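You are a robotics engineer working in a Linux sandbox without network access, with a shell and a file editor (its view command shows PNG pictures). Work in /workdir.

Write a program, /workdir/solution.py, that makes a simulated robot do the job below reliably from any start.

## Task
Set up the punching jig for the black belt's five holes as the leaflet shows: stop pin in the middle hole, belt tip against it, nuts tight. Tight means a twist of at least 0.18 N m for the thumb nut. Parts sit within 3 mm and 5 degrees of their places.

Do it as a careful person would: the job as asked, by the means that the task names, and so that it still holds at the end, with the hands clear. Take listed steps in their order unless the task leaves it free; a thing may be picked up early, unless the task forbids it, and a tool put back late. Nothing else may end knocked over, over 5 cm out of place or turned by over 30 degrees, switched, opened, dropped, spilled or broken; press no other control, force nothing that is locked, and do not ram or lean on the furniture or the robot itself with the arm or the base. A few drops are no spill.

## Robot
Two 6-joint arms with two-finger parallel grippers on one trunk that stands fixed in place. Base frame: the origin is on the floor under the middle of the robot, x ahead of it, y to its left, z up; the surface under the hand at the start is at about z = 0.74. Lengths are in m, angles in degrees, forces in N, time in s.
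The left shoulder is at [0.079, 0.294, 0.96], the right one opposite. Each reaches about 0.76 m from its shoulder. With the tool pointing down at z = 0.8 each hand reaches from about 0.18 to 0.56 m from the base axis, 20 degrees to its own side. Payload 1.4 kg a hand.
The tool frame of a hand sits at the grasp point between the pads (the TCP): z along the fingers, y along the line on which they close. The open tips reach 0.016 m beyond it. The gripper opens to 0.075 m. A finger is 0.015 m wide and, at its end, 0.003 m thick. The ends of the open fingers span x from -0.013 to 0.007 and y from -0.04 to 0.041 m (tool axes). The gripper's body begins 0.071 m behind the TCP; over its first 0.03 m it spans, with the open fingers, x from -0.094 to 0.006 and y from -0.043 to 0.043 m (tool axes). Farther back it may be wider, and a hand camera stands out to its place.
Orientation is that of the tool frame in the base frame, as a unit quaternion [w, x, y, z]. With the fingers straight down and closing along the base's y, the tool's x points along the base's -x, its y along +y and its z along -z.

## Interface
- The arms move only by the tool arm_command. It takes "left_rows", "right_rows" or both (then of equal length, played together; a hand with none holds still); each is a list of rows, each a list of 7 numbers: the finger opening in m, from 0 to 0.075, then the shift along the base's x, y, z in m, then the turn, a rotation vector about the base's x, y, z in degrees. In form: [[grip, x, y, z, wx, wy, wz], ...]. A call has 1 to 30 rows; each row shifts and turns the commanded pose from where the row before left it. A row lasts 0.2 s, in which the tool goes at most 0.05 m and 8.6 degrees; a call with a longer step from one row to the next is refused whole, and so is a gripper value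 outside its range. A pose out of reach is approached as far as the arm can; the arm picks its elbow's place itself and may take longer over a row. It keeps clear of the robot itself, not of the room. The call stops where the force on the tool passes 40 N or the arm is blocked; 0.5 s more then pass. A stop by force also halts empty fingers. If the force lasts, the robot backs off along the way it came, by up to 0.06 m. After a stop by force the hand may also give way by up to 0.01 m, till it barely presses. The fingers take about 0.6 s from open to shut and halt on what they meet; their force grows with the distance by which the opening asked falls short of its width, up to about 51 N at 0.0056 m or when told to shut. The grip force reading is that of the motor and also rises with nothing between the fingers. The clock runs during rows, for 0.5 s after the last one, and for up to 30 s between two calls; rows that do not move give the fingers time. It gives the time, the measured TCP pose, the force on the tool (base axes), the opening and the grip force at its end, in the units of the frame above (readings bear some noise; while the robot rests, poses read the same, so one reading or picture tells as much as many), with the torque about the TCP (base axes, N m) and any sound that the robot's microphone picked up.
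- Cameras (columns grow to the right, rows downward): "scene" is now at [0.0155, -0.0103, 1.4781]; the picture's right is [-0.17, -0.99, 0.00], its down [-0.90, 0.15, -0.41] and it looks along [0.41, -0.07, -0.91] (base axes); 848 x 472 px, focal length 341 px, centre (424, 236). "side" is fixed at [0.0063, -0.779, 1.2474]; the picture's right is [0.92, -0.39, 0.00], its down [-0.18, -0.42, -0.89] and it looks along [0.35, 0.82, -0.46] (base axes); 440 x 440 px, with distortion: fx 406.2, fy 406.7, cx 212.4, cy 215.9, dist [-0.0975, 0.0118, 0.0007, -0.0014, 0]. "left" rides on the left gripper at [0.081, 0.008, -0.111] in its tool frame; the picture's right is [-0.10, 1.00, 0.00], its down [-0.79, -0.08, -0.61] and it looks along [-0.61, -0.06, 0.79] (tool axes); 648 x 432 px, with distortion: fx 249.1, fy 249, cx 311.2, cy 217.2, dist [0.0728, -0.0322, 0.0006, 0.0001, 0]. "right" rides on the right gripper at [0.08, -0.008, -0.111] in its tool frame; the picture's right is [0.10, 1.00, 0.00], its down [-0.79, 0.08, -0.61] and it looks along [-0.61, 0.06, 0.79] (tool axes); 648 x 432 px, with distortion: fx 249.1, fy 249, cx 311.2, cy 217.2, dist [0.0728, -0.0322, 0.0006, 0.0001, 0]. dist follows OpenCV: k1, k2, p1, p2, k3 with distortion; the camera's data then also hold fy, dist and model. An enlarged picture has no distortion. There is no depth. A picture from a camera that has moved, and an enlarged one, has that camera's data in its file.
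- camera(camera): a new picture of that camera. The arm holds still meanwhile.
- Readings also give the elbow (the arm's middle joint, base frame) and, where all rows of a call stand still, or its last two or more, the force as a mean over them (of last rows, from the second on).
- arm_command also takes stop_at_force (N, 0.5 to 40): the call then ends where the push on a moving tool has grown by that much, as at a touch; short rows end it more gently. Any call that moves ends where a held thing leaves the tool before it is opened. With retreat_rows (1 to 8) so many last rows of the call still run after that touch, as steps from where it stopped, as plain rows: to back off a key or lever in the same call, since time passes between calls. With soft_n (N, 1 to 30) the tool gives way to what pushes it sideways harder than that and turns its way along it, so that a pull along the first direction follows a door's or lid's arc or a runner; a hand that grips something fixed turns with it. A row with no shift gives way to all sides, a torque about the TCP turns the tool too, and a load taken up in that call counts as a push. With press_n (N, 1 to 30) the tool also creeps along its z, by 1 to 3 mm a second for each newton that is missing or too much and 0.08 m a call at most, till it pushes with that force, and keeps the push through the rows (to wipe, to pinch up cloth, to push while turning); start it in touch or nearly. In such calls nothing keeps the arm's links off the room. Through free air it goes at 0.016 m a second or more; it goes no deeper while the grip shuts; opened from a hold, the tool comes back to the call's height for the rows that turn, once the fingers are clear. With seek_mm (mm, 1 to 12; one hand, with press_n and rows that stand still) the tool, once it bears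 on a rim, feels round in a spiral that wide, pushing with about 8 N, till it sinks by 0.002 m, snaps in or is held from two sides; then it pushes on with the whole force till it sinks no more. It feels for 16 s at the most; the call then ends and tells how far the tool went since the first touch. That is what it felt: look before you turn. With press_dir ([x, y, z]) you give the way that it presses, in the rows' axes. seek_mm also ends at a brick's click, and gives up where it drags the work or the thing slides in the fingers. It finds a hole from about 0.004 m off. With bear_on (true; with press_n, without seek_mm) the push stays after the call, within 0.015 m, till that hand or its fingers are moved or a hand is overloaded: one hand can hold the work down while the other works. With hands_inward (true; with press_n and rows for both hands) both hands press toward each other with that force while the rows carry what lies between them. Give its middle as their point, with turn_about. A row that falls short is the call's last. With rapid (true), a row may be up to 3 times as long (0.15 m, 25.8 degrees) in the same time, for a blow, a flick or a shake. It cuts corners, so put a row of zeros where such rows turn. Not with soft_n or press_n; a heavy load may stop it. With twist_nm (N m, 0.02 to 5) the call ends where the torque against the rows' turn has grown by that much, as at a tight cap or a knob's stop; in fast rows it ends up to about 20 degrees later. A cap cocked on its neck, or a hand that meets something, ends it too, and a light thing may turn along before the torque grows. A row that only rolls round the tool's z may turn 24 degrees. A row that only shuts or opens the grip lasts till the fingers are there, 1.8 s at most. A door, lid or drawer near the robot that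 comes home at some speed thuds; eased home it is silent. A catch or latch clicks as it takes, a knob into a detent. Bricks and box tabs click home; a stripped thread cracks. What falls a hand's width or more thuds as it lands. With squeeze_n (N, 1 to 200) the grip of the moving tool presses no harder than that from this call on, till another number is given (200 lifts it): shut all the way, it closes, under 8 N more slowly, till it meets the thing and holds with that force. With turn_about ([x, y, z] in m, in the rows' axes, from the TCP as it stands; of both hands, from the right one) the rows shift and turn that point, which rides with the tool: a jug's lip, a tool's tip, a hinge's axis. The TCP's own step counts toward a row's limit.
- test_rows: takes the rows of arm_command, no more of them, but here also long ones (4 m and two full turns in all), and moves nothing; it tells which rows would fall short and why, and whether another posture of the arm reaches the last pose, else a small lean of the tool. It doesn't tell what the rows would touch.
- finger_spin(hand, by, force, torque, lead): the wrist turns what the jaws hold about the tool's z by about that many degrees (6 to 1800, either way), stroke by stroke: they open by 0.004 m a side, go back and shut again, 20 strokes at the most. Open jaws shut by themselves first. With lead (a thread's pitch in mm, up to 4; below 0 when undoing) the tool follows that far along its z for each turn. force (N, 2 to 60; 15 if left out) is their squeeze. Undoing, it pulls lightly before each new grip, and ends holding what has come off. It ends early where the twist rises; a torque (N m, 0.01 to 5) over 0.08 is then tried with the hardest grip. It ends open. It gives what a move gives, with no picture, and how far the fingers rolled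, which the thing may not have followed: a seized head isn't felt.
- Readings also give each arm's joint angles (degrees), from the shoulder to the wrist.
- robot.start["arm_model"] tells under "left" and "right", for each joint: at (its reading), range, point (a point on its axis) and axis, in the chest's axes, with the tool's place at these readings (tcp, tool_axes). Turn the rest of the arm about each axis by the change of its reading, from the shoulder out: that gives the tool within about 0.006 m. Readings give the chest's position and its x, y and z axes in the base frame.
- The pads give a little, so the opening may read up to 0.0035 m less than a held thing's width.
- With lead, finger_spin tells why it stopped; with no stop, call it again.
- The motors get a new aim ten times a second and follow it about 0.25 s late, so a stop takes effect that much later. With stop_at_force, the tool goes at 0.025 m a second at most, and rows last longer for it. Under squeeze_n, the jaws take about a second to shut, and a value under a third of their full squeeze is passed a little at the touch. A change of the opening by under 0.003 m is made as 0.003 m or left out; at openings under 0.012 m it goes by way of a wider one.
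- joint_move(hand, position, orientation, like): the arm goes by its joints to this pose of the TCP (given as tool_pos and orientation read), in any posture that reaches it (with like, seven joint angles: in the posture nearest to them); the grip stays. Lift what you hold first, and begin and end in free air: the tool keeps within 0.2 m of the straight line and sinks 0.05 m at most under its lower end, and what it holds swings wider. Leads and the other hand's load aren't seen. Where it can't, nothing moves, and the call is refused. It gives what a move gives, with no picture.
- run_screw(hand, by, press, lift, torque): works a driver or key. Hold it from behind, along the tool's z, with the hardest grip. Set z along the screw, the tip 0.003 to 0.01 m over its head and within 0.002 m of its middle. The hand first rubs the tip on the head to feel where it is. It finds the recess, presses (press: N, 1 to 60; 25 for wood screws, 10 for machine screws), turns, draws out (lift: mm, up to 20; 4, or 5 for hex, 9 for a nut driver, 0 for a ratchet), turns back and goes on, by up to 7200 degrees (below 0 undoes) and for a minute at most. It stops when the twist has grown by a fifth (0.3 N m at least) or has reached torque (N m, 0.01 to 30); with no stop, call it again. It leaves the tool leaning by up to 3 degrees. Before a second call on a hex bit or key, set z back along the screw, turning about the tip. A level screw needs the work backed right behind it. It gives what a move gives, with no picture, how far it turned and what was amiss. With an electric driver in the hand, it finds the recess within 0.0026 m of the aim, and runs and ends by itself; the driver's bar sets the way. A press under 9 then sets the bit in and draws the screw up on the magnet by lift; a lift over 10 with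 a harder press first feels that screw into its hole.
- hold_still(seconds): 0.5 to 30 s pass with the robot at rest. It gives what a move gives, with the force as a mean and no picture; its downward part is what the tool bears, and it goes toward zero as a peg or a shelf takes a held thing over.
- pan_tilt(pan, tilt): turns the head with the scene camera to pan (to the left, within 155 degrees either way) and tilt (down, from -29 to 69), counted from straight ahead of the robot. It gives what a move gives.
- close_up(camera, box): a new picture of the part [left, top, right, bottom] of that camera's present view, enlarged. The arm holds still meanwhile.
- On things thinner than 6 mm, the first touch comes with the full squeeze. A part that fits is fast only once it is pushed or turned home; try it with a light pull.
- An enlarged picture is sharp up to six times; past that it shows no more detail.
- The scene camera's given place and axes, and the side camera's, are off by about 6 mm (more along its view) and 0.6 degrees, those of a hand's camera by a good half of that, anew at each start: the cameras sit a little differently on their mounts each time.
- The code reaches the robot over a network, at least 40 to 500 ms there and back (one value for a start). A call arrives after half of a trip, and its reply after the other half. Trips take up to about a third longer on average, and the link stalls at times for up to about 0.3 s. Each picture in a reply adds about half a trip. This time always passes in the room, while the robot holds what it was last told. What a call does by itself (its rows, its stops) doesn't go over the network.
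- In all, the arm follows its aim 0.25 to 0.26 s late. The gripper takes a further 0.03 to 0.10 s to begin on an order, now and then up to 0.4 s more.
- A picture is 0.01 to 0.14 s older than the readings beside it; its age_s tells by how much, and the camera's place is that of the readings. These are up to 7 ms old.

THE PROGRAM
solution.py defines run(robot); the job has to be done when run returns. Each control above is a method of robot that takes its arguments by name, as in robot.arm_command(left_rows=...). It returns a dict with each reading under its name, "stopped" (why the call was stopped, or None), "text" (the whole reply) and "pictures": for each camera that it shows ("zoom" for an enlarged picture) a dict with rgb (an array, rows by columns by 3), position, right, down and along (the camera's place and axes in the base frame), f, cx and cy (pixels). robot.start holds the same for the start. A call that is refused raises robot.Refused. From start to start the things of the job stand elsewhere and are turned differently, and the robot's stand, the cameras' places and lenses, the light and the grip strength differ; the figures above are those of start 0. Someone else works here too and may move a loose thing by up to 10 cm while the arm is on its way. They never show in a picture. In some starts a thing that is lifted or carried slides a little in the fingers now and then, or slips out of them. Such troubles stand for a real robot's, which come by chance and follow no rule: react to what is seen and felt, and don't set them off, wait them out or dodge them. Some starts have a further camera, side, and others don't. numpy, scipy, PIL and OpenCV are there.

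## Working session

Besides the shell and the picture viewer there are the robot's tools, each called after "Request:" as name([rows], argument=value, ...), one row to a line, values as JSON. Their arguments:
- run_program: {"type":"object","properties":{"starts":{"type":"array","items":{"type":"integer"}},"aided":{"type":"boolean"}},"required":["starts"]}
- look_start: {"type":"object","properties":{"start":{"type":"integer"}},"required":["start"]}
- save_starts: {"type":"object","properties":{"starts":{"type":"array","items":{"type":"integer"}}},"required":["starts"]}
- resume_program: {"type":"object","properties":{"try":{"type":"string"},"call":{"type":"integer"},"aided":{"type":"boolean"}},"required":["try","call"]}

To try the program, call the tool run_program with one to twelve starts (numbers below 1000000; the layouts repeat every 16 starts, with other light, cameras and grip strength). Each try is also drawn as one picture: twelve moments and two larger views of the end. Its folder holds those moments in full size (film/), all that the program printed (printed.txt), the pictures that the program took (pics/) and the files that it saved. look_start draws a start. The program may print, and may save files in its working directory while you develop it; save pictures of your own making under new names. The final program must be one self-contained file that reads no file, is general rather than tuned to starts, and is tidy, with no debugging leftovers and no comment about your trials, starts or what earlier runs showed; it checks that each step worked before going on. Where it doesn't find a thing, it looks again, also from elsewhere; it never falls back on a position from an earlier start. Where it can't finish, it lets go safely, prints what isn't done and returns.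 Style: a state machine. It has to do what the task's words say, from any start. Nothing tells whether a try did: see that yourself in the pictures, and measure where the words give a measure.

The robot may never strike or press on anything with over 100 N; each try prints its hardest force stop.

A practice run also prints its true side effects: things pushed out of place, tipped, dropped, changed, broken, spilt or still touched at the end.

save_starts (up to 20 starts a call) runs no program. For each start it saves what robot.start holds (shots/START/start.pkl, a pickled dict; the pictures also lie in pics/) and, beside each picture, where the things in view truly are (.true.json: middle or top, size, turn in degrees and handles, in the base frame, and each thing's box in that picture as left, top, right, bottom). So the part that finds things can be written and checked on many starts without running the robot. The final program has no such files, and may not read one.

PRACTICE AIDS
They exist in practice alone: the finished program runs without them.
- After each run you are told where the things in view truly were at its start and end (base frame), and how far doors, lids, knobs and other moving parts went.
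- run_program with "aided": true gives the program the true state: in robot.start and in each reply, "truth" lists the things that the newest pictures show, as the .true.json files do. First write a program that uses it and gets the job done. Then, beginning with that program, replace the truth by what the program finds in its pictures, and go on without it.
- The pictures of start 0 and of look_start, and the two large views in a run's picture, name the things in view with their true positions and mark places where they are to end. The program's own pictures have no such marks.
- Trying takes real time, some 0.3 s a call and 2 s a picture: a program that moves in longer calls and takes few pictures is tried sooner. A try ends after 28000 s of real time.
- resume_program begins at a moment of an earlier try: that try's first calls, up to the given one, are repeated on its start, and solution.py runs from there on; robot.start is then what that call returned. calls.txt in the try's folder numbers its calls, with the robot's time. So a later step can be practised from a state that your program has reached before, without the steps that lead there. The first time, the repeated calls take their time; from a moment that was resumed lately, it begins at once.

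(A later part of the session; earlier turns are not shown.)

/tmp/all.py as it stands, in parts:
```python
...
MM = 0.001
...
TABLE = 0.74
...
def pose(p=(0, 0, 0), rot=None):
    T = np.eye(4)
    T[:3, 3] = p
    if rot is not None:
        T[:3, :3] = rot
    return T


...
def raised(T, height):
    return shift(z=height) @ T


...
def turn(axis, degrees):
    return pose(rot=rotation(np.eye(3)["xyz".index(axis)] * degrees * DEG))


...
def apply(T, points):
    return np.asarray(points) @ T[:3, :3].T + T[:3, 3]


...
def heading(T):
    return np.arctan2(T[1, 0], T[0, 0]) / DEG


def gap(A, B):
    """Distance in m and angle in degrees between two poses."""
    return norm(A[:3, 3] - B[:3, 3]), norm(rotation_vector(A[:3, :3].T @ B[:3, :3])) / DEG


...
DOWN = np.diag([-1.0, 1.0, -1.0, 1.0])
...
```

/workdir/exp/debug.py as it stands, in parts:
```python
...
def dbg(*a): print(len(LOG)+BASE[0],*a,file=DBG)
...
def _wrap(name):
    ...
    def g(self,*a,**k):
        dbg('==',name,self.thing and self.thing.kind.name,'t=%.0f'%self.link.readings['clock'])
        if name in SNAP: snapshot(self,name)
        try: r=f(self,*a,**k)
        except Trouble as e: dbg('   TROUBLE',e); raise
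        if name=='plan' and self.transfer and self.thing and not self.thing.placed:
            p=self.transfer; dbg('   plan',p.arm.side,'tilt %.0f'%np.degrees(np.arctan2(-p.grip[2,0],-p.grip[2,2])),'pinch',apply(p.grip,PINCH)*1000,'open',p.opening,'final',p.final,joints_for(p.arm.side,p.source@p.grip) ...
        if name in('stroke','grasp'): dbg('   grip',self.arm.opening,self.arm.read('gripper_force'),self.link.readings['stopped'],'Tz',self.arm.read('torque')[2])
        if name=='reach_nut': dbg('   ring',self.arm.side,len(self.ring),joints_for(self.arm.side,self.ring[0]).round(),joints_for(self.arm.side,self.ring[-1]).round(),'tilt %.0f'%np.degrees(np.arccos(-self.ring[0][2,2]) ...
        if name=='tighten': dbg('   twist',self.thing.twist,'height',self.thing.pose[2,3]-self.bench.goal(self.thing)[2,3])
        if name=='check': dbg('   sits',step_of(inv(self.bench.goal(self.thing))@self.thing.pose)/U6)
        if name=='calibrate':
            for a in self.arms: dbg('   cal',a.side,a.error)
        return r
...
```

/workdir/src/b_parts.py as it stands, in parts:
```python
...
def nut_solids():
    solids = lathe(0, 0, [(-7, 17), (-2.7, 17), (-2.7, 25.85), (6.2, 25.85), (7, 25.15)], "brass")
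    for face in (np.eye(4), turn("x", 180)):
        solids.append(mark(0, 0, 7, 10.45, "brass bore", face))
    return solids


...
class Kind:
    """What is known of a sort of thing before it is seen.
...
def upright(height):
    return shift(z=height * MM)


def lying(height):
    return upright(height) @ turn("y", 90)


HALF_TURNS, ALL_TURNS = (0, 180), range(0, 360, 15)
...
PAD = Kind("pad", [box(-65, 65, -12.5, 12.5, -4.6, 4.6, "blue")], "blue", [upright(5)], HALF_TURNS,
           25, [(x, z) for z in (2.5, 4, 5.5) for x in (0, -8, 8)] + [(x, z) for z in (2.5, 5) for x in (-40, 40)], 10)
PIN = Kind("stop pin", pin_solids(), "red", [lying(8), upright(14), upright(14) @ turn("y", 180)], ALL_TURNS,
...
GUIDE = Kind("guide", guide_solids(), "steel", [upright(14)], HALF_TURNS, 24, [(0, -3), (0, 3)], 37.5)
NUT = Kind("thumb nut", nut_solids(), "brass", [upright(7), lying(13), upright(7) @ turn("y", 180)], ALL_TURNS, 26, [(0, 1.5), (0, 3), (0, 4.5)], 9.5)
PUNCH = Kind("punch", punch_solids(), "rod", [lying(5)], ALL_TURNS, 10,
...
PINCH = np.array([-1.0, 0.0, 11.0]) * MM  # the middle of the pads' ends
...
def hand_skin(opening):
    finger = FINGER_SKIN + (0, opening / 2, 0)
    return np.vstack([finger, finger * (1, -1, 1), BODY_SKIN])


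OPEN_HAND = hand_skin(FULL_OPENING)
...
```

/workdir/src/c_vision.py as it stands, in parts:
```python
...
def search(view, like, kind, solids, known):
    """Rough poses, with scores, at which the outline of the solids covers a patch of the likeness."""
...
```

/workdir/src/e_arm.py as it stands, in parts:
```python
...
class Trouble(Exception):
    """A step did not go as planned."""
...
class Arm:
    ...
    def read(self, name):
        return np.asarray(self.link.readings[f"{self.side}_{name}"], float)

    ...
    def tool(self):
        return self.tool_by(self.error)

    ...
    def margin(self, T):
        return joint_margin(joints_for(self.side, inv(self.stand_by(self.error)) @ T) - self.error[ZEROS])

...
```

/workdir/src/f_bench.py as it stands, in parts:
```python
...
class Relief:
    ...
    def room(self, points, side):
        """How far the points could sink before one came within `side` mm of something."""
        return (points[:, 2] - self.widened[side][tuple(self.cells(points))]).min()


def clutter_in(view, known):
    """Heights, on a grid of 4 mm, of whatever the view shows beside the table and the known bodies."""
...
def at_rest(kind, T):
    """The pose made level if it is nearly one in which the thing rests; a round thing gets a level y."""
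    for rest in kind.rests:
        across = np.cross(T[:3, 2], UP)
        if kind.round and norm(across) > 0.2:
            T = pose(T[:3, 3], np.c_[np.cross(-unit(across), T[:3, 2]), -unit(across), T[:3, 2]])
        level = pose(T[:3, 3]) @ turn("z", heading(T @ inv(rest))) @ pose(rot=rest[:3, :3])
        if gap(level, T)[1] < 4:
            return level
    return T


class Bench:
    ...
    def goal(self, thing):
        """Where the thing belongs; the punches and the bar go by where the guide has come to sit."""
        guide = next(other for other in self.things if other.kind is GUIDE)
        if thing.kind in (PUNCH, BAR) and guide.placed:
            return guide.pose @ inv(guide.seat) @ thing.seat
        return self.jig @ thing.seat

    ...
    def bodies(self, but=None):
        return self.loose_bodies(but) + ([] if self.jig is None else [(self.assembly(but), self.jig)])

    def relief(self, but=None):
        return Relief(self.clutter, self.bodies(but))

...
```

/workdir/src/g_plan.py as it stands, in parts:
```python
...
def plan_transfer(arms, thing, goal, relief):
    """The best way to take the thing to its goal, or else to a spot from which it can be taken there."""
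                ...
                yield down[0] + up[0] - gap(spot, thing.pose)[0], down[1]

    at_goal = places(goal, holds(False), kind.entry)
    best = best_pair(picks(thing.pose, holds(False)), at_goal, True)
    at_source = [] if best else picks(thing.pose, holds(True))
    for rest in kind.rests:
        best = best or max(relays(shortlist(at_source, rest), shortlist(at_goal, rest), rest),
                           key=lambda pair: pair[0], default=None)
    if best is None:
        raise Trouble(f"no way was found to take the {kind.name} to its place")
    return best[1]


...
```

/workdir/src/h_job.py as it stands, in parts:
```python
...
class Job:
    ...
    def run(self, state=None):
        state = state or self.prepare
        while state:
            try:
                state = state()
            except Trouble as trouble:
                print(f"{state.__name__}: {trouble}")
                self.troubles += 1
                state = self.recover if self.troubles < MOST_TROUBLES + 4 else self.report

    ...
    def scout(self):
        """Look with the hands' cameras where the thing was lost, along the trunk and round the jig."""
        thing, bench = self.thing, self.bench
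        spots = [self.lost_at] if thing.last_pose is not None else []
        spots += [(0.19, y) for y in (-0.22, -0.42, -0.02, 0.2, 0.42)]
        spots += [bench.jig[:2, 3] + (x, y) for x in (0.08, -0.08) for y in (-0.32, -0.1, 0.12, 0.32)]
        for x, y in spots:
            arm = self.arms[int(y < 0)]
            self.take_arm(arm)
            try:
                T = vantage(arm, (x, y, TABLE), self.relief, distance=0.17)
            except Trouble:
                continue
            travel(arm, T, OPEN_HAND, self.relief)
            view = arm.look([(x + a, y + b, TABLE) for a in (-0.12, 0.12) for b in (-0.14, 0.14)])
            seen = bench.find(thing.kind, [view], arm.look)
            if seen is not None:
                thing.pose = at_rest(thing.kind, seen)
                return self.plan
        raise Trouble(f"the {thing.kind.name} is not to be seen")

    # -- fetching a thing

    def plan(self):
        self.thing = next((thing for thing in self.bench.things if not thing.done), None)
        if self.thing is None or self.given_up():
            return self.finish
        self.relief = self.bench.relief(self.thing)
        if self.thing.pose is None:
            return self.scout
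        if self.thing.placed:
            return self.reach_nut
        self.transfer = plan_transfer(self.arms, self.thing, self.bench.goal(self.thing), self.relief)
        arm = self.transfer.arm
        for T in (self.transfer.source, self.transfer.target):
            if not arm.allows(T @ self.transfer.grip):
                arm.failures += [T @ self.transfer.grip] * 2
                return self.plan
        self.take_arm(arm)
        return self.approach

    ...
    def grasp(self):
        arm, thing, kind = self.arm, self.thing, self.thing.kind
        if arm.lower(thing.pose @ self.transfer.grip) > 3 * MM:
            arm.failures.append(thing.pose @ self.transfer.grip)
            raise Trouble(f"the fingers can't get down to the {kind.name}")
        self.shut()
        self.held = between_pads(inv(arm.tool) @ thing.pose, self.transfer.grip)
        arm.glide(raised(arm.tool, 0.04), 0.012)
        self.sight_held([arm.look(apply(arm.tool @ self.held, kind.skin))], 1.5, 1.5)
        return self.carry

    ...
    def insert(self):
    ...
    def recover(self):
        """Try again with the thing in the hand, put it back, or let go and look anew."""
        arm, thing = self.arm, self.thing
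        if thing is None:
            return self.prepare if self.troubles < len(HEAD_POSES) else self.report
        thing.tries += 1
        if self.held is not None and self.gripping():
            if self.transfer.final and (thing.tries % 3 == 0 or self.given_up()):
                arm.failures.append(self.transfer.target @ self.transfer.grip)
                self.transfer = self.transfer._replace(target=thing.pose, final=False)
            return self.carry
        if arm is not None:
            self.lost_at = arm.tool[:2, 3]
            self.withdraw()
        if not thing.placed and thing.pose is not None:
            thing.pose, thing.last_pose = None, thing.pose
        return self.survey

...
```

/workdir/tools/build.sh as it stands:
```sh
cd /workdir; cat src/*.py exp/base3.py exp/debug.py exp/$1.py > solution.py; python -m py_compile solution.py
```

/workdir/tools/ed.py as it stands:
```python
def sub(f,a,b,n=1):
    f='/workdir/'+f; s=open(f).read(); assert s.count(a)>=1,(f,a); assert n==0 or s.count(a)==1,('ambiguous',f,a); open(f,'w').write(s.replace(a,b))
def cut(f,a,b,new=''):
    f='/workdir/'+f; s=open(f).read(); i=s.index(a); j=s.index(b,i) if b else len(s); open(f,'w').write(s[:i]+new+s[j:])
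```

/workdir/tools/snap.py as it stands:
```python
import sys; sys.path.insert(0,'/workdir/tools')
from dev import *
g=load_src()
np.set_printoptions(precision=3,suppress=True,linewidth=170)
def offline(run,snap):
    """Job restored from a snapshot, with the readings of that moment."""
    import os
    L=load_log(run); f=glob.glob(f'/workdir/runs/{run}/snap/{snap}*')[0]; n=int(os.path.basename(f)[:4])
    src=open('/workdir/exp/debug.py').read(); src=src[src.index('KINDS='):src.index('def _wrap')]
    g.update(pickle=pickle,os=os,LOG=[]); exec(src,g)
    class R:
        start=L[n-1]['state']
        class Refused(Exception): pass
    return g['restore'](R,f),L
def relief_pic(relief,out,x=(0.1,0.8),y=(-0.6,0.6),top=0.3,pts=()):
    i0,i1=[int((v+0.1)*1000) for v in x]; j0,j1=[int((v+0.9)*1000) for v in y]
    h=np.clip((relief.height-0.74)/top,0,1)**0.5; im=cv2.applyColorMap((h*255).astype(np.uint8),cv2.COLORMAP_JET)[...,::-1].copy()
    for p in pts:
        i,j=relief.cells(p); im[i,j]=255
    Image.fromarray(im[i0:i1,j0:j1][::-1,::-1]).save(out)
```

View /tmp/m.png

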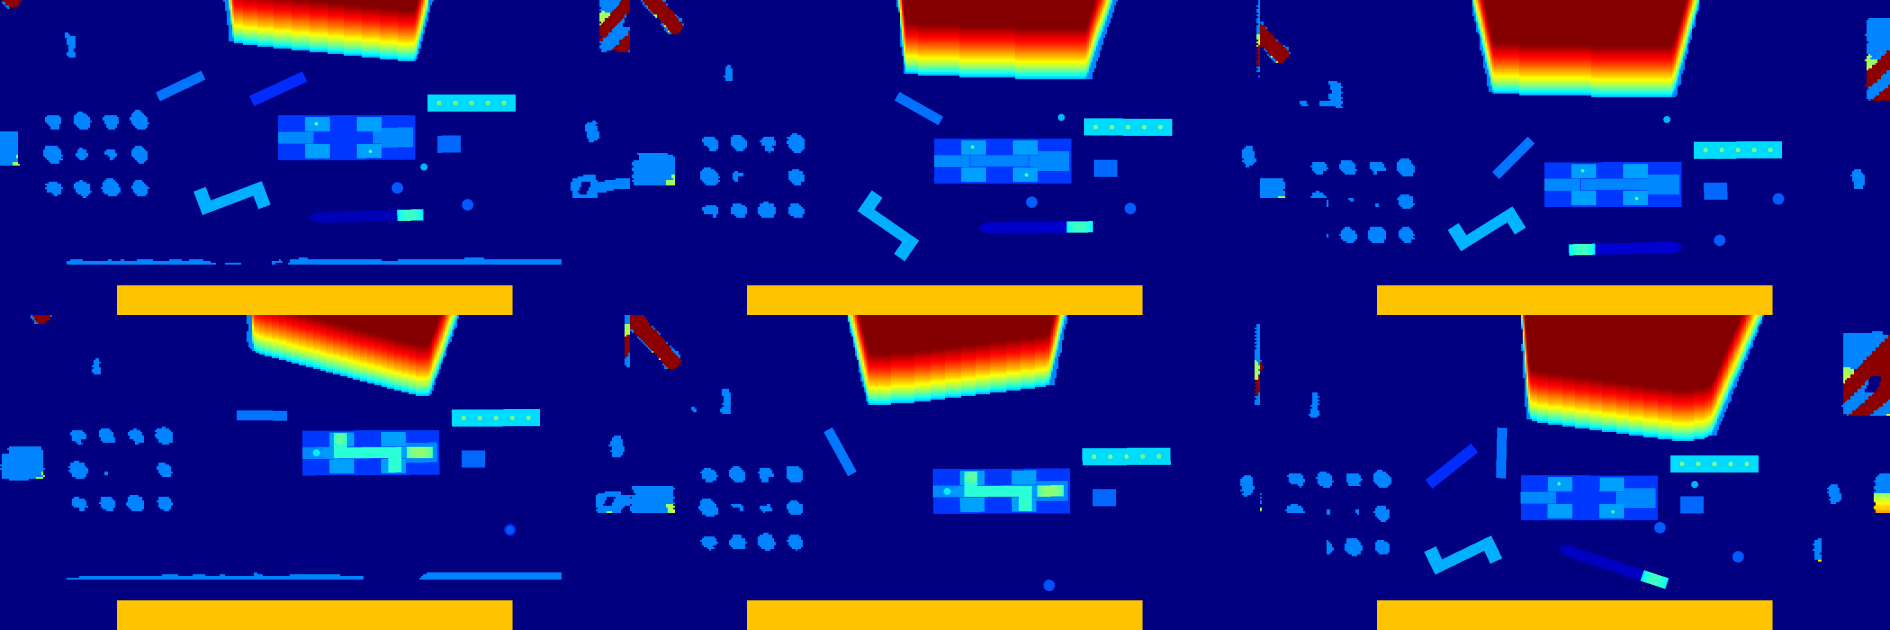

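```bash
cd /workdir && python - <<'EOF'
import sys; sys.path.insert(0,'tools')
from ed import *
sub('src/f_bench.py','''        if gap(level, T)[1] < 4:
            return level
''','''        if gap(level, T)[1] < 4:
            over = T[2, 3] - TABLE - rest[2, 3]
            return raised(level, -over) if over < 2.5 * MM else level
''')
EOF
cat > /tmp/b.py <<'EOF'
import sys,time; sys.path.insert(0,'/workdir/tools')
from snap import *
j,L=offline('017_start15','0068_plan'); globals().update(g); b=j.bench
b.clutter=clutter_in(b.whole,b.bodies()); t=b.things[0]; t.pose=at_rest(PAD,t.pose); rel=b.relief(t)
for a in j.arms:
 for tu in PAD.turns:
  for px in (0,-40,40):
   for lean in (0,-13,13):
    out=[]
    for tilt in (-45,-30,-20,-10,0,10,20,30,38,45):
        T=t.pose@tu@pose(np.array([px,0,4])*MM)@turn('x',lean)@DOWN@turn('y',-tilt)@pose(-PINCH)
        m=min(a.margin(T),a.margin(raised(T,.04)))
        if m>0: out.append('%d:m%d,r%.1f,h%d'%(tilt,m,1e3*rel.room(apply(T,hand_skin(.032)),1),1e3*rel.room(apply(raised(T,.04),OPEN_HAND),6)))
    if out: print(a.side,round(heading(tu)),px,lean,*out)
j,L=offline('017_start13','0799_plan'); b=j.bench; t=b.things[5]; t.pose=at_rest(NUT,t.pose); rel=b.relief(t); print(t.pose)
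for tilt in (135,-135,120,-120,150):
  for p in ((0,0,1.5),(0,0,0),(0,0,-1.5)):
    gr=pose(np.array(p)*MM)@DOWN@turn('y',-tilt)@pose(-PINCH)
    print(tilt,p,[round(1e3*apply(r@gr,hand_skin(.026))[:,2].min(),1) for r in (NUT.rests[2],NUT.rests[1],NUT.rests[1]@turn('z',180))])
EOF
python /tmp/b.py | cut -c1-200
```

```text
left 180 0 0 38:m14,r0.7,h40 45:m32,r0.4,h40
left 180 0 -13 45:m1,r-3.6,h31
left 180 0 13 20:m2,r-2.2,h32 30:m27,r-3.0,h32 38:m48,r-3.4,h31 45:m56,r-3.6,h31
left 180 -40 0 30:m15,r1.1,h41 38:m35,r0.7,h40 45:m51,r0.4,h40
left 180 -40 -13 38:m1,r-3.4,h31 45:m16,r-3.6,h31
left 180 -40 13 10:m0,r-1.3,h33 20:m25,r-2.2,h32 30:m51,r-3.0,h32 38:m60,r-3.4,h31 45:m59,r-3.6,h31
left 180 40 0 45:m11,r0.4,h40
left 180 40 13 30:m4,r-3.0,h32 38:m23,r-3.4,h31 45:m40,r-3.6,h31
[[-1.     0.     0.     0.322]
 [ 0.     1.    -0.    -0.434]
 [-0.     0.    -1.     0.747]
 [ 0.     0.     0.     1.   ]]
135 (0, 0, 1.5) [np.float64(-20.7), np.float64(4.4), np.float64(-241.6)]
135 (0, 0, 0) [np.float64(-19.2), np.float64(4.4), np.float64(-241.6)]
135 (0, 0, -1.5) [np.float64(-17.7), np.float64(4.4), np.float64(-241.6)]
-135 (0, 0, 1.5) [np.float64(-3.1), np.float64(-180.7), np.float64(-13.2)]
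-135 (0, 0, 0) [np.float64(-1.6), np.float64(-180.7), np.float64(-13.2)]
-135 (0, 0, -1.5) [np.float64(-0.1), np.float64(-180.7), np.float64(-13.2)]
120 (0, 0, 1.5) [np.float64(-48.9), np.float64(5.1), np.float64(-266.2)]
120 (0, 0, 0) [np.float64(-47.4), np.float64(5.1), np.float64(-266.2)]
120 (0, 0, -1.5) [np.float64(-45.9), np.float64(5.1), np.float64(-266.2)]
-120 (0, 0, 1.5) [np.float64(-34.4), np.float64(-223.2), np.float64(5.7)]
-120 (0, 0, 0) [np.float64(-32.9), np.float64(-223.2), np.float64(5.7)]
-120 (0, 0, -1.5) [np.float64(-31.4), np.float64(-223.2), np.float64(5.7)]
150 (0, 0, 1.5) [np.float64(-1.8), np.float64(-26.9), np.float64(-199.6)]
150 (0, 0, 0) [np.float64(-0.3), np.float64(-26.9), np.float64(-199.6)]
150 (0, 0, -1.5) [np.float64(1.2), np.float64(-26.9), np.float64(-199.6)]
```

```bash
cd /workdir && python - <<'EOF'
import sys; sys.path.insert(0,'tools')
from ed import *
sub('src/b_parts.py','''NUT = Kind("thumb nut", nut_solids(), "brass", [upright(7), lying(13), upright(7) @ turn("y", 180)], ALL_TURNS, 26, [(0, 1.5), (0, 3), (0, 4.5)], 9.5)''','''NUT = Kind("thumb nut", nut_solids(), "brass", [upright(7), lying(13)], ALL_TURNS,
           26, [(0, 1.5), (0, 3), (0, 4.5)], 9.5)''')
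sub('src/b_parts.py','''[(x, z) for z in (2.5, 4, 5.5) for x in (0, -8, 8)] + [(x, z) for z in (2.5, 5) for x in (-40, 40)], 10)''','''[(x, z) for xs in ((0, -8, 8), (-40, 40)) for z in (2.5, 4, 5.5) for x in xs], 10)''')
sub('src/h_job.py','''            except Trouble as trouble:
''','''            except Exception as trouble:
''')
sub('src/h_job.py','''        self.relief = self.bench.relief(self.thing)
        if self.thing.pose is None:''','''        self.transfer, self.relief = None, self.bench.relief(self.thing)
        if self.thing.pose is None:''')
sub('src/h_job.py','''        self.transfer = plan_transfer(self.arms, self.thing, self.bench.goal(self.thing), self.relief)
''','''        self.transfer = plan_transfer(self.arms, self.thing, self.bench.goal(self.thing), self.relief)
        if self.transfer is None:
            for arm in self.arms:
                arm.failures.clear()
            raise Trouble(f"no way was found to take the {self.thing.kind.name} to its place")
''')
sub('src/g_plan.py','''    if best is None:
        raise Trouble(f"no way was found to take the {kind.name} to its place")
    return best[1]
''','''    return best and best[1]
''')
sub('src/h_job.py','''        raise Trouble(f"the {thing.kind.name} is not to be seen")

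    # -- fetching''','''        bench.mistakes.clear()
        raise Trouble(f"the {thing.kind.name} is not to be seen")

    # -- fetching''')
sub('src/h_job.py','''            arm.failures.append(thing.pose @ self.transfer.grip)
            raise Trouble(f"the fingers can't''','''            raise Trouble(f"the fingers can't''')
sub('src/h_job.py','''        if arm is not None:
            self.lost_at = arm.tool[:2, 3]
''','''        if self.transfer is not None:
            self.transfer.arm.failures.append(self.transfer.source @ self.transfer.grip)
            self.transfer = None
        if arm is not None:
            self.lost_at = arm.tool[:2, 3]
''')
sub('exp/debug.py',"except Trouble as e: dbg('   TROUBLE',e); raise","except Trouble as e: dbg('   TROUBLE',e); raise\n        except Exception as e: import traceback; dbg('   TROUBLE CRASH',traceback.format_exc()); raise")
EOF
cat > tools/sum.py <<'EOF'
import sys,glob,re
for f in sorted(glob.glob(f'/workdir/runs/{sys.argv[1]}_*/debug.txt')):
    L=open(f).read().split('\n'); print(f.split('/')[-2],L[-2].split()[0],'calls',[l for l in L if ' t=' in l][-1].split()[-1])
    last=''
    for l in L:
        if '==' in l and 'recover' not in l: last=l.split('==')[1].split(' t=')[0]
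        if 'TROUBLE' in l: print('    ',l.split()[0],last,':',l.split('TROUBLE')[1][:100])
        m=re.search(r'H (\w+) q(0\.\d+)',l)
        if m and float(m[2])<0.55 and 'scout' not in last and len(sys.argv)>2: print('       low',last,l[:40])
EOF
sh tools/build.sh full
```

```text
(no output)
```

Request:
run_program(starts=[3,4,7,15,13,10,6,1])

```text
start 3: the program ran to its end; ended at 1515 s after 919 calls; force stops 0; side effects: none; picture: runs/018_start3/film.png
truly, at the start (base frame, m): punching pad middle [0.473, 0.151, 0.745], turned 93.0 degrees; stop pin middle [0.542, -0.257, 0.754], turned 89.0 degrees; pointed belt blank middle [0.297, -0.201, 0.77], turned -89.0 degrees; punch guide middle [0.3, 0.127, 0.754], turned -125.0 degrees; drive punch middle [0.52, -0.333, 0.782], turned -90.0 degrees; drive punch middle [0.52, -0.369, 0.782], turned -90.0 degrees; drive punch middle [0.52, -0.405, 0.782], turned -90.0 degrees; drive punch middle [0.52, -0.441, 0.782], turned -90.0 degrees; drive punch middle [0.52, -0.477, 0.782], turned -90.0 degrees; striking bar middle [0.56, 0.059, 0.749], turned 61.0 degrees; thumb nut middle [0.354, -0.192, 0.747], turned 102.0 degrees; thumb nut middle [0.34, -0.411, 0.747], turned 119.0 degrees; brass buckle prong middle [0.332, -0.654, 0.751], turned to -0.0 degrees (shut 0.0, open 75.0); leather washer middle [0.335, 0.333, 0.745], turned -90.0 degrees; brass buckle middle [0.337, -0.698, 0.744], turned -84.0 degrees; leather washer middle [0.41, 0.333, 0.745], turned -90.0 degrees
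truly, at the end (base frame, m): punching pad middle [0.446, -0.121, 0.755], turned 90.0 degrees; stop pin middle [0.445, -0.006, 0.765], turned -46.0 degrees; pointed belt blank middle [0.445, -0.14, 0.79], turned -90.0 degrees; punch guide middle [0.445, -0.12, 0.778], turned -90.0 degrees; drive punch middle [0.445, -0.075, 0.799], turned 105.0 degrees; drive punch middle [0.445, -0.097, 0.799], turned 104.0 degrees; drive punch middle [0.445, -0.119, 0.799], turned 105.0 degrees; drive punch middle [0.445, -0.141, 0.799], turned -60.0 degrees; drive punch middle [0.445, -0.163, 0.799], turned -60.0 degrees; striking bar middle [0.445, -0.12, 0.837], turned -90.0 degrees; thumb nut middle [0.476, -0.06, 0.799], turned 0.0 degrees; thumb nut middle [0.414, -0.18, 0.799], turned 4.0 degrees; leather washer middle [0.335, 0.525, 0.745], turned -90.0 degrees; brass buckle prong middle [0.332, -0.654, 0.751], turned to -0.0 degrees (shut 0.0, open 75.0); leather washer middle [0.335, 0.461, 0.745], turned -90.0 degrees; brass buckle middle [0.337, -0.698, 0.744], turned -84.0 degrees
truly, parts that move: brass buckle prong turns from 0 (shut) to 75 (open) degrees: -0 at the start, -0 to -0 on the way, -0 at the end
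approach: the thumb nut is not where it was

start 4: the program ran to its end; ended at 1873 s after 985 calls; force stops 0; side effects: none; picture: runs/018_start4/film.png
truly, at the start (base frame, m): punching pad middle [0.452, 0.325, 0.745], turned -168.0 degrees; stop pin middle [0.323, -0.096, 0.754], turned -23.0 degrees; pointed belt blank middle [0.254, 0.01, 0.77], turned -96.0 degrees; punch guide middle [0.317, 0.251, 0.754], turned -83.0 degrees; drive punch middle [0.47, -0.233, 0.782], turned -90.0 degrees; drive punch middle [0.47, -0.269, 0.782], turned -90.0 degrees; drive punch middle [0.47, -0.305, 0.782], turned -90.0 degrees; drive punch middle [0.47, -0.341, 0.782], turned -90.0 degrees; drive punch middle [0.47, -0.377, 0.782], turned -90.0 degrees; striking bar middle [0.507, 0.087, 0.749], turned 71.0 degrees; thumb nut middle [0.179, -0.148, 0.747], turned 133.0 degrees; thumb nut middle [0.373, -0.341, 0.747], turned -81.0 degrees; brass buckle prong middle [0.282, -0.554, 0.751], turned to -0.0 degrees (shut 0.0, open 75.0); brass buckle middle [0.287, -0.598, 0.744], turned -84.0 degrees; belt keeper middle [0.405, -0.57, 0.747], turned -75.0 degrees; leather washer middle [0.36, 0.433, 0.745], turned -90.0 degrees
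truly, at the end (base frame, m): punching pad middle [0.395, -0.021, 0.755], turned 90.0 degrees; stop pin middle [0.395, 0.094, 0.765], turned 36.0 degrees; pointed belt blank middle [0.395, -0.04, 0.79], turned -90.0 degrees; punch guide middle [0.395, -0.019, 0.778], turned 90.0 degrees; drive punch middle [0.395, 0.025, 0.799], turned 120.0 degrees; drive punch middle [0.395, 0.003, 0.799], turned 120.0 degrees; drive punch middle [0.395, -0.019, 0.799], turned 121.0 degrees; drive punch middle [0.395, -0.041, 0.799], turned 121.0 degrees; drive punch middle [0.395, -0.063, 0.799], turned 106.0 degrees; striking bar middle [0.394, -0.019, 0.837], turned -90.0 degrees; thumb nut middle [0.364, -0.08, 0.799], turned -132.0 degrees; thumb nut middle [0.426, 0.04, 0.799], turned 131.0 degrees; brass buckle prong middle [0.282, -0.554, 0.751], turned to -0.0 degrees (shut 0.0, open 75.0); leather washer middle [0.285, 0.561, 0.745], turned -90.0 degrees; brass buckle middle [0.287, -0.598, 0.744], turned -84.0 degrees; leather washer middle [0.285, 0.497, 0.745], turned -90.0 degrees
truly, parts that move: brass buckle prong turns from 0 (shut) to 75 (open) degrees: -0 at the start, -0 to -0 on the way, -0 at the end

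start 7: the program ran to its end; ended at 1928 s after 1255 calls; force stops 0; side effects: none; picture: runs/018_start7/film.png
truly, at the start (base frame, m): punching pad middle [0.466, 0.227, 0.745], turned 22.0 degrees; stop pin middle [0.377, -0.163, 0.748], turned -177.0 degrees; pointed belt blank middle [0.25, 0.007, 0.77], turned -95.0 degrees; punch guide middle [0.259, 0.293, 0.754], turned -72.0 degrees; drive punch middle [0.47, -0.183, 0.782], turned -90.0 degrees; drive punch middle [0.47, -0.219, 0.782], turned -90.0 degrees; drive punch middle [0.47, -0.255, 0.782], turned -90.0 degrees; drive punch middle [0.47, -0.291, 0.782], turned -90.0 degrees; drive punch middle [0.47, -0.327, 0.782], turned -90.0 degrees; striking bar middle [0.52, 0.388, 0.749], turned 40.0 degrees; thumb nut middle [0.293, -0.182, 0.747], turned 180.0 degrees; thumb nut middle [0.356, -0.314, 0.747], turned -175.0 degrees; brass buckle prong middle [0.282, -0.504, 0.751], turned to -0.0 degrees (shut 0.0, open 75.0); brass buckle middle [0.287, -0.548, 0.744], turned -84.0 degrees; belt keeper middle [0.405, -0.52, 0.747], turned -75.0 degrees; leather washer middle [0.285, 0.483, 0.745], turned -90.0 degrees
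truly, at the end (base frame, m): punching pad middle [0.395, 0.03, 0.755], turned -90.0 degrees; stop pin middle [0.395, 0.144, 0.765], turned 179.0 degrees; pointed belt blank middle [0.395, 0.01, 0.79], turned -90.0 degrees; punch guide middle [0.394, 0.03, 0.778], turned -90.0 degrees; drive punch middle [0.394, 0.075, 0.799], turned -31.0 degrees; drive punch middle [0.395, 0.052, 0.799], turned 120.0 degrees; drive punch middle [0.394, 0.031, 0.799], turned 120.0 degrees; drive punch middle [0.394, 0.008, 0.799], turned 120.0 degrees; drive punch middle [0.394, -0.014, 0.799], turned 120.0 degrees; striking bar middle [0.394, 0.031, 0.837], turned -90.0 degrees; thumb nut middle [0.426, 0.09, 0.799], turned 167.0 degrees; thumb nut middle [0.364, -0.03, 0.799], turned 97.0 degrees; brass buckle prong middle [0.282, -0.504, 0.751], turned to -0.0 degrees (shut 0.0, open 75.0); leather washer middle [0.285, 0.547, 0.745], turned -90.0 degrees; brass buckle middle [0.287, -0.548, 0.744], turned -84.0 degrees; leather washer middle [0.285, 0.611, 0.745], turned -90.0 degrees
truly, parts that move: brass buckle prong turns from 0 (shut) to 75 (open) degrees: -0 at the start, -0 to -0 on the way, -0 at the end

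start 15: the program ran to its end; ended at 1613 s after 1016 calls; force stops 0; side effects: none; picture: runs/018_start15/film.png
truly, at the start (base frame, m): punching pad middle [0.603, 0.074, 0.745], turned -65.0 degrees; stop pin middle [0.429, -0.249, 0.754], turned 14.0 degrees; pointed belt blank middle [0.319, -0.12, 0.77], turned -89.0 degrees; punch guide middle [0.361, 0.178, 0.754], turned -69.0 degrees; drive punch middle [0.57, -0.283, 0.782], turned -90.0 degrees; drive punch middle [0.57, -0.319, 0.782], turned -90.0 degrees; drive punch middle [0.57, -0.355, 0.782], turned -90.0 degrees; drive punch middle [0.57, -0.391, 0.782], turned -90.0 degrees; drive punch middle [0.57, -0.427, 0.782], turned -90.0 degrees; striking bar middle [0.61, 0.291, 0.749], turned 115.0 degrees; thumb nut middle [0.382, -0.189, 0.747], turned 37.0 degrees; thumb nut middle [0.345, -0.346, 0.747], turned 47.0 degrees; brass buckle prong middle [0.382, -0.604, 0.751], turned to -0.0 degrees (shut 0.0, open 75.0); brass buckle middle [0.387, -0.648, 0.744], turned -84.0 degrees; belt keeper middle [0.505, -0.62, 0.747], turned -75.0 degrees; leather washer middle [0.385, 0.383, 0.745], turned -90.0 degrees
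truly, at the end (base frame, m): punching pad middle [0.496, -0.07, 0.755], turned -90.0 degrees; stop pin middle [0.495, 0.044, 0.765], turned 118.0 degrees; pointed belt blank middle [0.495, -0.09, 0.79], turned -90.0 degrees; punch guide middle [0.495, -0.07, 0.778], turned -90.0 degrees; drive punch middle [0.496, -0.026, 0.799], turned 90.0 degrees; drive punch middle [0.495, -0.048, 0.799], turned 92.0 degrees; drive punch middle [0.495, -0.07, 0.799], turned 90.0 degrees; drive punch middle [0.495, -0.092, 0.799], turned 93.0 degrees; drive punch middle [0.495, -0.114, 0.799], turned -45.0 degrees; striking bar middle [0.495, -0.07, 0.837], turned 90.0 degrees; thumb nut middle [0.464, -0.13, 0.799], turned -108.0 degrees; thumb nut middle [0.526, -0.01, 0.799], turned 26.0 degrees; brass buckle prong middle [0.382, -0.604, 0.751], turned to -0.0 degrees (shut 0.0, open 75.0); leather washer middle [0.385, 0.575, 0.745], turned -90.0 degrees; leather washer middle [0.385, 0.511, 0.745], turned -90.0 degrees; brass buckle middle [0.387, -0.648, 0.744], turned -84.0 degrees
truly, parts that move: brass buckle prong turns from 0 (shut) to 75 (open) degrees: -0 at the start, -0 to -0 on the way, -0 at the end

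start 13: the program ran to its end; ended at 1520 s after 1058 calls; force stops 0; side effects: none; picture: runs/018_start13/film.png
truly, at the start (base frame, m): punching pad middle [0.526, 0.142, 0.745], turned -88.0 degrees; stop pin middle [0.488, -0.391, 0.754], turned 11.0 degrees; pointed belt blank middle [0.317, -0.132, 0.77], turned -106.0 degrees; punch guide middle [0.35, 0.094, 0.754], turned -93.0 degrees; drive punch middle [0.57, -0.333, 0.782], turned -90.0 degrees; drive punch middle [0.57, -0.369, 0.782], turned -90.0 degrees; drive punch middle [0.57, -0.405, 0.782], turned -90.0 degrees; drive punch middle [0.57, -0.441, 0.782], turned -90.0 degrees; drive punch middle [0.57, -0.477, 0.782], turned -90.0 degrees; striking bar middle [0.578, 0.115, 0.749], turned -91.0 degrees; thumb nut middle [0.422, -0.148, 0.747], turned -169.0 degrees; thumb nut middle [0.32, -0.433, 0.747], turned 164.0 degrees; leather washer middle [0.385, 0.333, 0.745], turned -90.0 degrees; leather washer middle [0.46, 0.333, 0.745], turned -90.0 degrees; leather washer middle [0.385, 0.397, 0.745], turned -90.0 degrees; brass buckle prong middle [0.382, -0.654, 0.751], turned to -0.0 degrees (shut 0.0, open 75.0)
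truly, at the end (base frame, m): punching pad middle [0.495, -0.12, 0.755], turned -90.0 degrees; stop pin middle [0.495, -0.006, 0.765], turned 47.0 degrees; pointed belt blank middle [0.495, -0.14, 0.79], turned -90.0 degrees; punch guide middle [0.495, -0.12, 0.778], turned -90.0 degrees; drive punch middle [0.495, -0.076, 0.799], turned -56.0 degrees; drive punch middle [0.495, -0.098, 0.799], turned 45.0 degrees; drive punch middle [0.495, -0.12, 0.799], turned 45.0 degrees; drive punch middle [0.495, -0.142, 0.799], turned 30.0 degrees; drive punch middle [0.495, -0.164, 0.799], turned 44.0 degrees; striking bar middle [0.496, -0.12, 0.837], turned -90.0 degrees; thumb nut middle [0.526, -0.06, 0.799], turned 173.0 degrees; thumb nut middle [0.464, -0.18, 0.799], turned 51.0 degrees; leather washer middle [0.385, 0.525, 0.745], turned -90.0 degrees; leather washer middle [0.385, 0.461, 0.745], turned -90.0 degrees; brass buckle middle [0.387, -0.698, 0.744], turned -84.0 degrees; leather washer middle [0.385, 0.397, 0.745], turned -90.0 degrees
truly, parts that move: brass buckle prong turns from 0 (shut) to 75 (open) degrees: -0 at the start, -0 to -0 on the way, -0 at the end
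approach: the stop pin is not where it was

start 10: the program ran to its end; ended at 1491 s after 1037 calls; force stops 0; side effects: none; picture: runs/018_start10/film.png
truly, at the start (base frame, m): punching pad middle [0.456, 0.126, 0.745], turned -142.0 degrees; stop pin middle [0.368, -0.416, 0.754], turned -1.0 degrees; pointed belt blank middle [0.581, -0.47, 0.77], turned 131.0 degrees; punch guide middle [0.251, -0.057, 0.754], turned -100.0 degrees; drive punch middle [0.47, -0.333, 0.782], turned -90.0 degrees; drive punch middle [0.47, -0.369, 0.782], turned -90.0 degrees; drive punch middle [0.47, -0.405, 0.782], turned -90.0 degrees; drive punch middle [0.47, -0.441, 0.782], turned -90.0 degrees; drive punch middle [0.47, -0.477, 0.782], turned -90.0 degrees; striking bar middle [0.484, 0.231, 0.749], turned -151.0 degrees; thumb nut middle [0.188, -0.232, 0.747], turned -122.0 degrees; thumb nut middle [0.374, -0.46, 0.747], turned 106.0 degrees; leather washer middle [0.285, 0.333, 0.745], turned -90.0 degrees; leather washer middle [0.36, 0.333, 0.745], turned -90.0 degrees; brass pommel middle [0.435, 0.333, 0.749], turned -90.0 degrees; leather washer middle [0.285, 0.397, 0.745], turned -90.0 degrees
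truly, at the end (base frame, m): punching pad middle [0.395, -0.12, 0.755], turned 90.0 degrees; stop pin middle [0.395, -0.006, 0.765], turned -124.0 degrees; pointed belt blank middle [0.395, -0.141, 0.79], turned -90.0 degrees; punch guide middle [0.395, -0.12, 0.778], turned -90.0 degrees; drive punch middle [0.395, -0.076, 0.799], turned 106.0 degrees; drive punch middle [0.395, -0.098, 0.799], turned 106.0 degrees; drive punch middle [0.395, -0.119, 0.799], turned 105.0 degrees; drive punch middle [0.395, -0.142, 0.799], turned -60.0 degrees; drive punch middle [0.395, -0.164, 0.799], turned -44.0 degrees; striking bar middle [0.395, -0.12, 0.837], turned 90.0 degrees; thumb nut middle [0.364, -0.18, 0.799], turned -85.0 degrees; thumb nut middle [0.426, -0.06, 0.799], turned -74.0 degrees; leather washer middle [0.285, 0.525, 0.745], turned -90.0 degrees; leather washer middle [0.285, 0.461, 0.745], turned -90.0 degrees; brass buckle prong middle [0.282, -0.654, 0.751], turned to -0.0 degrees (shut 0.0, open 75.0); brass buckle middle [0.287, -0.698, 0.744], turned -84.0 degrees
truly, parts that move: brass buckle prong turns from 0 (shut) to 75 (open) degrees: -0 at the start, -0 to -0 on the way, -0 at the end
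grasp: the fingers can't get down to the thumb nut

start 6: the program ran to its end; ended at 1772 s after 820 calls; force stops 0; side effects: none; picture: runs/018_start6/film.png
truly, at the start (base frame, m): punching pad middle [0.529, 0.256, 0.745], turned 159.0 degrees; stop pin middle [0.539, -0.197, 0.754], turned 135.0 degrees; pointed belt blank middle [0.252, -0.105, 0.77], turned 91.0 degrees; punch guide middle [0.297, 0.203, 0.754], turned 122.0 degrees; drive punch middle [0.47, -0.283, 0.782], turned -90.0 degrees; drive punch middle [0.47, -0.319, 0.782], turned -90.0 degrees; drive punch middle [0.47, -0.355, 0.782], turned -90.0 degrees; drive punch middle [0.47, -0.391, 0.782], turned -90.0 degrees; drive punch middle [0.47, -0.427, 0.782], turned -90.0 degrees; striking bar middle [0.455, 0.143, 0.749], turned 135.0 degrees; thumb nut middle [0.27, -0.314, 0.747], turned 129.0 degrees; thumb nut middle [0.362, -0.445, 0.747], turned -104.0 degrees; brass buckle prong middle [0.282, -0.604, 0.751], turned to -0.0 degrees (shut 0.0, open 75.0); leather washer middle [0.36, 0.383, 0.745], turned -90.0 degrees; brass buckle middle [0.287, -0.648, 0.744], turned -84.0 degrees; leather washer middle [0.285, 0.383, 0.745], turned -90.0 degrees
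truly, at the end (base frame, m): punching pad middle [0.395, -0.07, 0.755], turned 90.0 degrees; stop pin middle [0.395, 0.044, 0.765], turned -13.0 degrees; pointed belt blank middle [0.395, -0.09, 0.79], turned -90.0 degrees; punch guide middle [0.212, 0.242, 0.754], turned 122.0 degrees; drive punch middle [0.47, -0.283, 0.782], turned -90.0 degrees; drive punch middle [0.47, -0.319, 0.782], turned -90.0 degrees; drive punch middle [0.47, -0.355, 0.782], turned -90.0 degrees; drive punch middle [0.47, -0.391, 0.782], turned -90.0 degrees; drive punch middle [0.47, -0.427, 0.782], turned -90.0 degrees; striking bar middle [0.455, 0.143, 0.749], turned 135.0 degrees; thumb nut middle [0.27, -0.314, 0.747], turned 129.0 degrees; thumb nut middle [0.362, -0.445, 0.747], turned -104.0 degrees; leather washer middle [0.285, 0.575, 0.745], turned -90.0 degrees; brass buckle prong middle [0.282, -0.604, 0.751], turned to -0.0 degrees (shut 0.0, open 75.0); leather washer middle [0.285, 0.511, 0.745], turned -90.0 degrees; brass buckle middle [0.287, -0.648, 0.744], turned -84.0 degrees
truly, parts that move: brass buckle prong turns from 0 (shut) to 75 (open) degrees: -0 at the start, -0 to -0 on the way, -0 at the end
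approach: the guide is not where it was
scout: the guide is not to be seen
scout: the guide is not to be seen
scout: the guide is not to be seen
scout: the guide is not to be seen
scout: the guide is not to be seen
scout: the guide is not to be seen
scout: the guide is not to be seen
scout: the guide is not to be seen
not done: placing the guide
not done: placing the thumb nut
not done: placing the thumb nut
not done: placing the punch
not done: placing the punch
not done: placing the punch
not done: placing the punch
not done: placing the punch
not done: placing the striking bar

start 1: the program ran to its end; ended at 1783 s after 1132 calls; force stops 0; side effects: none; picture: runs/018_start1/film.png
truly, at the start (base frame, m): punching pad middle [0.584, 0.36, 0.745], turned 162.0 degrees; stop pin middle [0.381, -0.285, 0.748], turned 100.0 degrees; pointed belt blank middle [0.312, -0.048, 0.77], turned -71.0 degrees; punch guide middle [0.291, 0.204, 0.754], turned 70.0 degrees; drive punch middle [0.52, -0.233, 0.782], turned -90.0 degrees; drive punch middle [0.52, -0.269, 0.782], turned -90.0 degrees; drive punch middle [0.52, -0.305, 0.782], turned -90.0 degrees; drive punch middle [0.52, -0.341, 0.782], turned -90.0 degrees; drive punch middle [0.52, -0.377, 0.782], turned -90.0 degrees; striking bar middle [0.508, 0.242, 0.749], turned 180.0 degrees; thumb nut middle [0.348, -0.248, 0.747], turned 101.0 degrees; thumb nut middle [0.284, -0.227, 0.747], turned -111.0 degrees; brass buckle prong middle [0.332, -0.554, 0.751], turned to -0.0 degrees (shut 0.0, open 75.0); brass buckle middle [0.337, -0.598, 0.744], turned -84.0 degrees; belt keeper middle [0.455, -0.57, 0.747], turned -75.0 degrees; leather washer middle [0.335, 0.433, 0.745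], turned -90.0 degrees
truly, at the end (base frame, m): punching pad middle [0.445, -0.021, 0.755], turned 90.0 degrees; stop pin middle [0.445, 0.094, 0.765], turned -115.0 degrees; pointed belt blank middle [0.445, -0.04, 0.79], turned -90.0 degrees; punch guide middle [0.445, -0.02, 0.778], turned -90.0 degrees; drive punch middle [0.445, 0.024, 0.799], turned 105.0 degrees; drive punch middle [0.445, 0.002, 0.799], turned 105.0 degrees; drive punch middle [0.445, -0.02, 0.799], turned 105.0 degrees; drive punch middle [0.445, -0.042, 0.799], turned 105.0 degrees; drive punch middle [0.445, -0.064, 0.799], turned 105.0 degrees; striking bar middle [0.445, -0.02, 0.837], turned 90.0 degrees; thumb nut middle [0.414, -0.08, 0.799], turned -1.0 degrees; thumb nut middle [0.476, 0.04, 0.799], turned 145.0 degrees; leather washer middle [0.335, 0.561, 0.745], turned -90.0 degrees; brass buckle prong middle [0.332, -0.554, 0.751], turned to -0.0 degrees (shut 0.0, open 75.0); leather washer middle [0.335, 0.497, 0.745], turned -90.0 degrees; leather washer middle [0.335, 0.625, 0.745], turned -90.0 degrees
truly, parts that move: brass buckle prong turns from 0 (shut) to 75 (open) degrees: -0 at the start, -0 to -0 on the way, -0 at the end
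check: the thumb nut does not sit right
approach: the thumb nut is not where it was
approach: the striking bar is not where it was
```

```bash
cd /workdir; cp solution.py /tmp/good018.py; python tools/sum.py 018 low | grep -v "scout guide" ; f=runs/018_start6/debug.txt; n=$(grep -n "not where" $f | head -1 | cut -d: -f1); sed -n "$((n-3)),$((n+50))p" $f | grep -v settle | cut -c1-100
```

```text
018_start1 1132 calls t=1782
       low  approach stop pin 177   fit 75 H pin q0.50 239 [-0.71 -1.5
       low  check guide 345   fit 110 H jig q0.53 560 [-0.83 -0.
       low  grasp thumb nut 373   fit 117 H nut q0.54 183 [ 0.23  0.
       low  check thumb nut 562   fit 140 H nut q0.54 280 [-2.96  0.
     562  check thumb nut :  the thumb nut does not sit right
       low  approach thumb nut 577   fit 144 H nut q0.52 277 [-3.79 -1.
       low  approach thumb nut 582   fit 145 H nut q0.44 254 [ 0.89 -0.
     582  approach thumb nut :  the thumb nut is not where it was
       low  approach thumb nut 598   fit 149 H nut q0.53 281 [-3.32 -1.
       low  approach thumb nut 602   fit 150 H nut q0.48 252 [-1.48  1.
       low  approach striking bar 1058   fit 222 H bar q0.02 150 [ 0.17  0
     1058  approach striking bar :  the striking bar is not where it was
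       low  check striking bar 1123   fit 235 H jig q0.44 758 [-0.41 -0
018_start10 1037 calls t=1490
       low  check guide 323   fit 147 H jig q0.49 585 [0.04 0.04
       low  approach thumb nut 530   fit 203 H nut q0.48 275 [ 0.61 -0.
     535  grasp thumb nut :  the fingers can't get down to the thumb nut
       low  approach thumb nut 556   fit 208 H nut q0.47 277 [ 0.36  0.
       low  grasp thumb nut 566   fit 209 H nut q0.44 213 [-0.07  0.
       low  check striking bar 1029   fit 284 H jig q0.41 767 [-0.06 -0
018_start13 1058 calls t=1520
       low  approach stop pin 141   fit 71 H pin q0.21 258 [-0.18  0.7
     141  approach stop pin :  the stop pin is not where it was
       low  grasp stop pin 218   fit 98 H pin q0.54 171 [ 0.19  1.8
       low  check belt 312   fit 120 H belt q0.52 126 [ 0.04  0
       low  check guide 372   fit 132 H jig q0.50 621 [-0.29  0.
       low  check striking bar 1050   fit 234 H jig q0.35 574 [ 0.    0
018_start15 1016 calls t=1611
       low  calibrate None 28   fit 29 H finger q0.50 132 [-1.43  2
       low  check guide 300   fit 105 H jig q0.44 477 [-1.02  0.
       low  check striking bar 1008   fit 209 H jig q0.35 601 [ 0.48  0
018_start3 919 calls t=1514
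       low  calibrate None 47   fit 33 H finger q0.17 135 [ 0.7   6
       low  calibrate None 51   fit 35 H finger q0.24 136 [-2.77 -2
       low  check guide 271   fit 97 H jig q0.48 636 [ 0.42 -0.9
       low  approach thumb nut 283   fit 102 H nut q0.01 269 [-2.44  1.
     283  approach thumb nut :  the thumb nut is not where it was
018_start4 985 calls t=1870
       low  calibrate None 29   fit 36 H finger q0.53 130 [ 0.01  0
       low  approach thumb nut 484   fit 198 H nut q0.49 262 [ 0.39  0.
       low  grasp thumb nut 493   fit 199 H nut q0.47 204 [-0.01  0.
       low  check thumb nut 517   fit 206 H jig q0.35 456 [-0.12 -0.
       low  check striking bar 976   fit 278 H jig q0.50 777 [-0.32 -0.
018_start6 820 calls t=1762
       low  approach guide 231   fit 88 H guide q0.07 582 [-6.09  8
     231  approach guide :  the guide is not where it was
018_start7 1255 calls t=1926
       low  grasp stop pin 171   fit 78 H pin q0.50 226 [-0.04  0.2
       low  grasp stop pin 211   fit 87 H pin q0.45 225 [ 0.02  0.2
       low  grasp stop pin 256   fit 96 H pin q0.53 240 [-0.09 -0.8
       low  grasp stop pin 297   fit 105 H pin q0.53 225 [ 0.03  0.
       low  grasp stop pin 342   fit 114 H pin q0.52 226 [-0.02  1.
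       low  grasp stop pin 386   fit 123 H pin q0.45 225 [ 0.02  1.
228 == approach guide t=396
231   fit 88 H guide q0.07 582 [-6.09  8.28 -0.92  0.11  0.07  1.16]
231    TROUBLE the guide is not where it was
231 == recover guide t=407
234 == survey guide t=413
240   fit 92 S guide q0.21 470 [-2.65 -3.32 -0.15 -0.02 -0.06  3.37]
241   fit 93 S guide q0.08 497 [-2.9  -1.57 -0.38  0.02 -0.   -2.57]
242   fit 94 S guide q0.79 399 [-4.4   3.73 -1.3   0.04  0.26  2.5 ]
243   fit 95 S guide q0.07 499 [ 4.47 -0.13  0.14 -0.01  0.03 -0.92]
244   fit 96 S guide q0.11 507 [ 7.42  0.26  0.33 -0.03  0.05 -1.95]
245   fit 97 S guide q0.80 397 [-3.61 -0.33 -0.73 -0.02  0.1   2.49]
245 == plan guide t=420
245 == scout guide t=420
301   fit 98 H guide q0.15 790 [ 7.53  2.55  2.46 -0.06 -0.02  2.57]
303    TROUBLE the guide is not to be seen
303 == recover guide t=579
306 == survey guide t=585
312   fit 102 S guide q0.08 497 [-2.68 -2.18 -0.4   0.02 -0.01 -1.9 ]
313   fit 103 S guide q0.17 462 [-0.03 -3.35  0.18  0.01  0.03  0.23]
314   fit 104 S guide q0.80 398 [-4.44  3.72 -1.35  0.07  0.39  2.52]
315   fit 105 S guide q0.09 491 [ 0.16 -2.39 -0.49  0.94  0.63 -1.15]
315   fit 106 S guide q0.07 509 [ 0.37 -0.68 -0.21 -0.96  0.08  1.13]
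316   fit 107 S guide q0.06 483 [ 4.44 -0.63  0.06  0.02  0.03 -1.34]
317   fit 108 S guide q0.09 506 [ 5.65  2.04 -0.26  0.01  0.01  0.8 ]
318   fit 109 S guide q0.80 396 [-3.31 -0.25 -0.73 -0.03  0.12  2.47]
318 == plan guide t=591
318 == scout guide t=591
```

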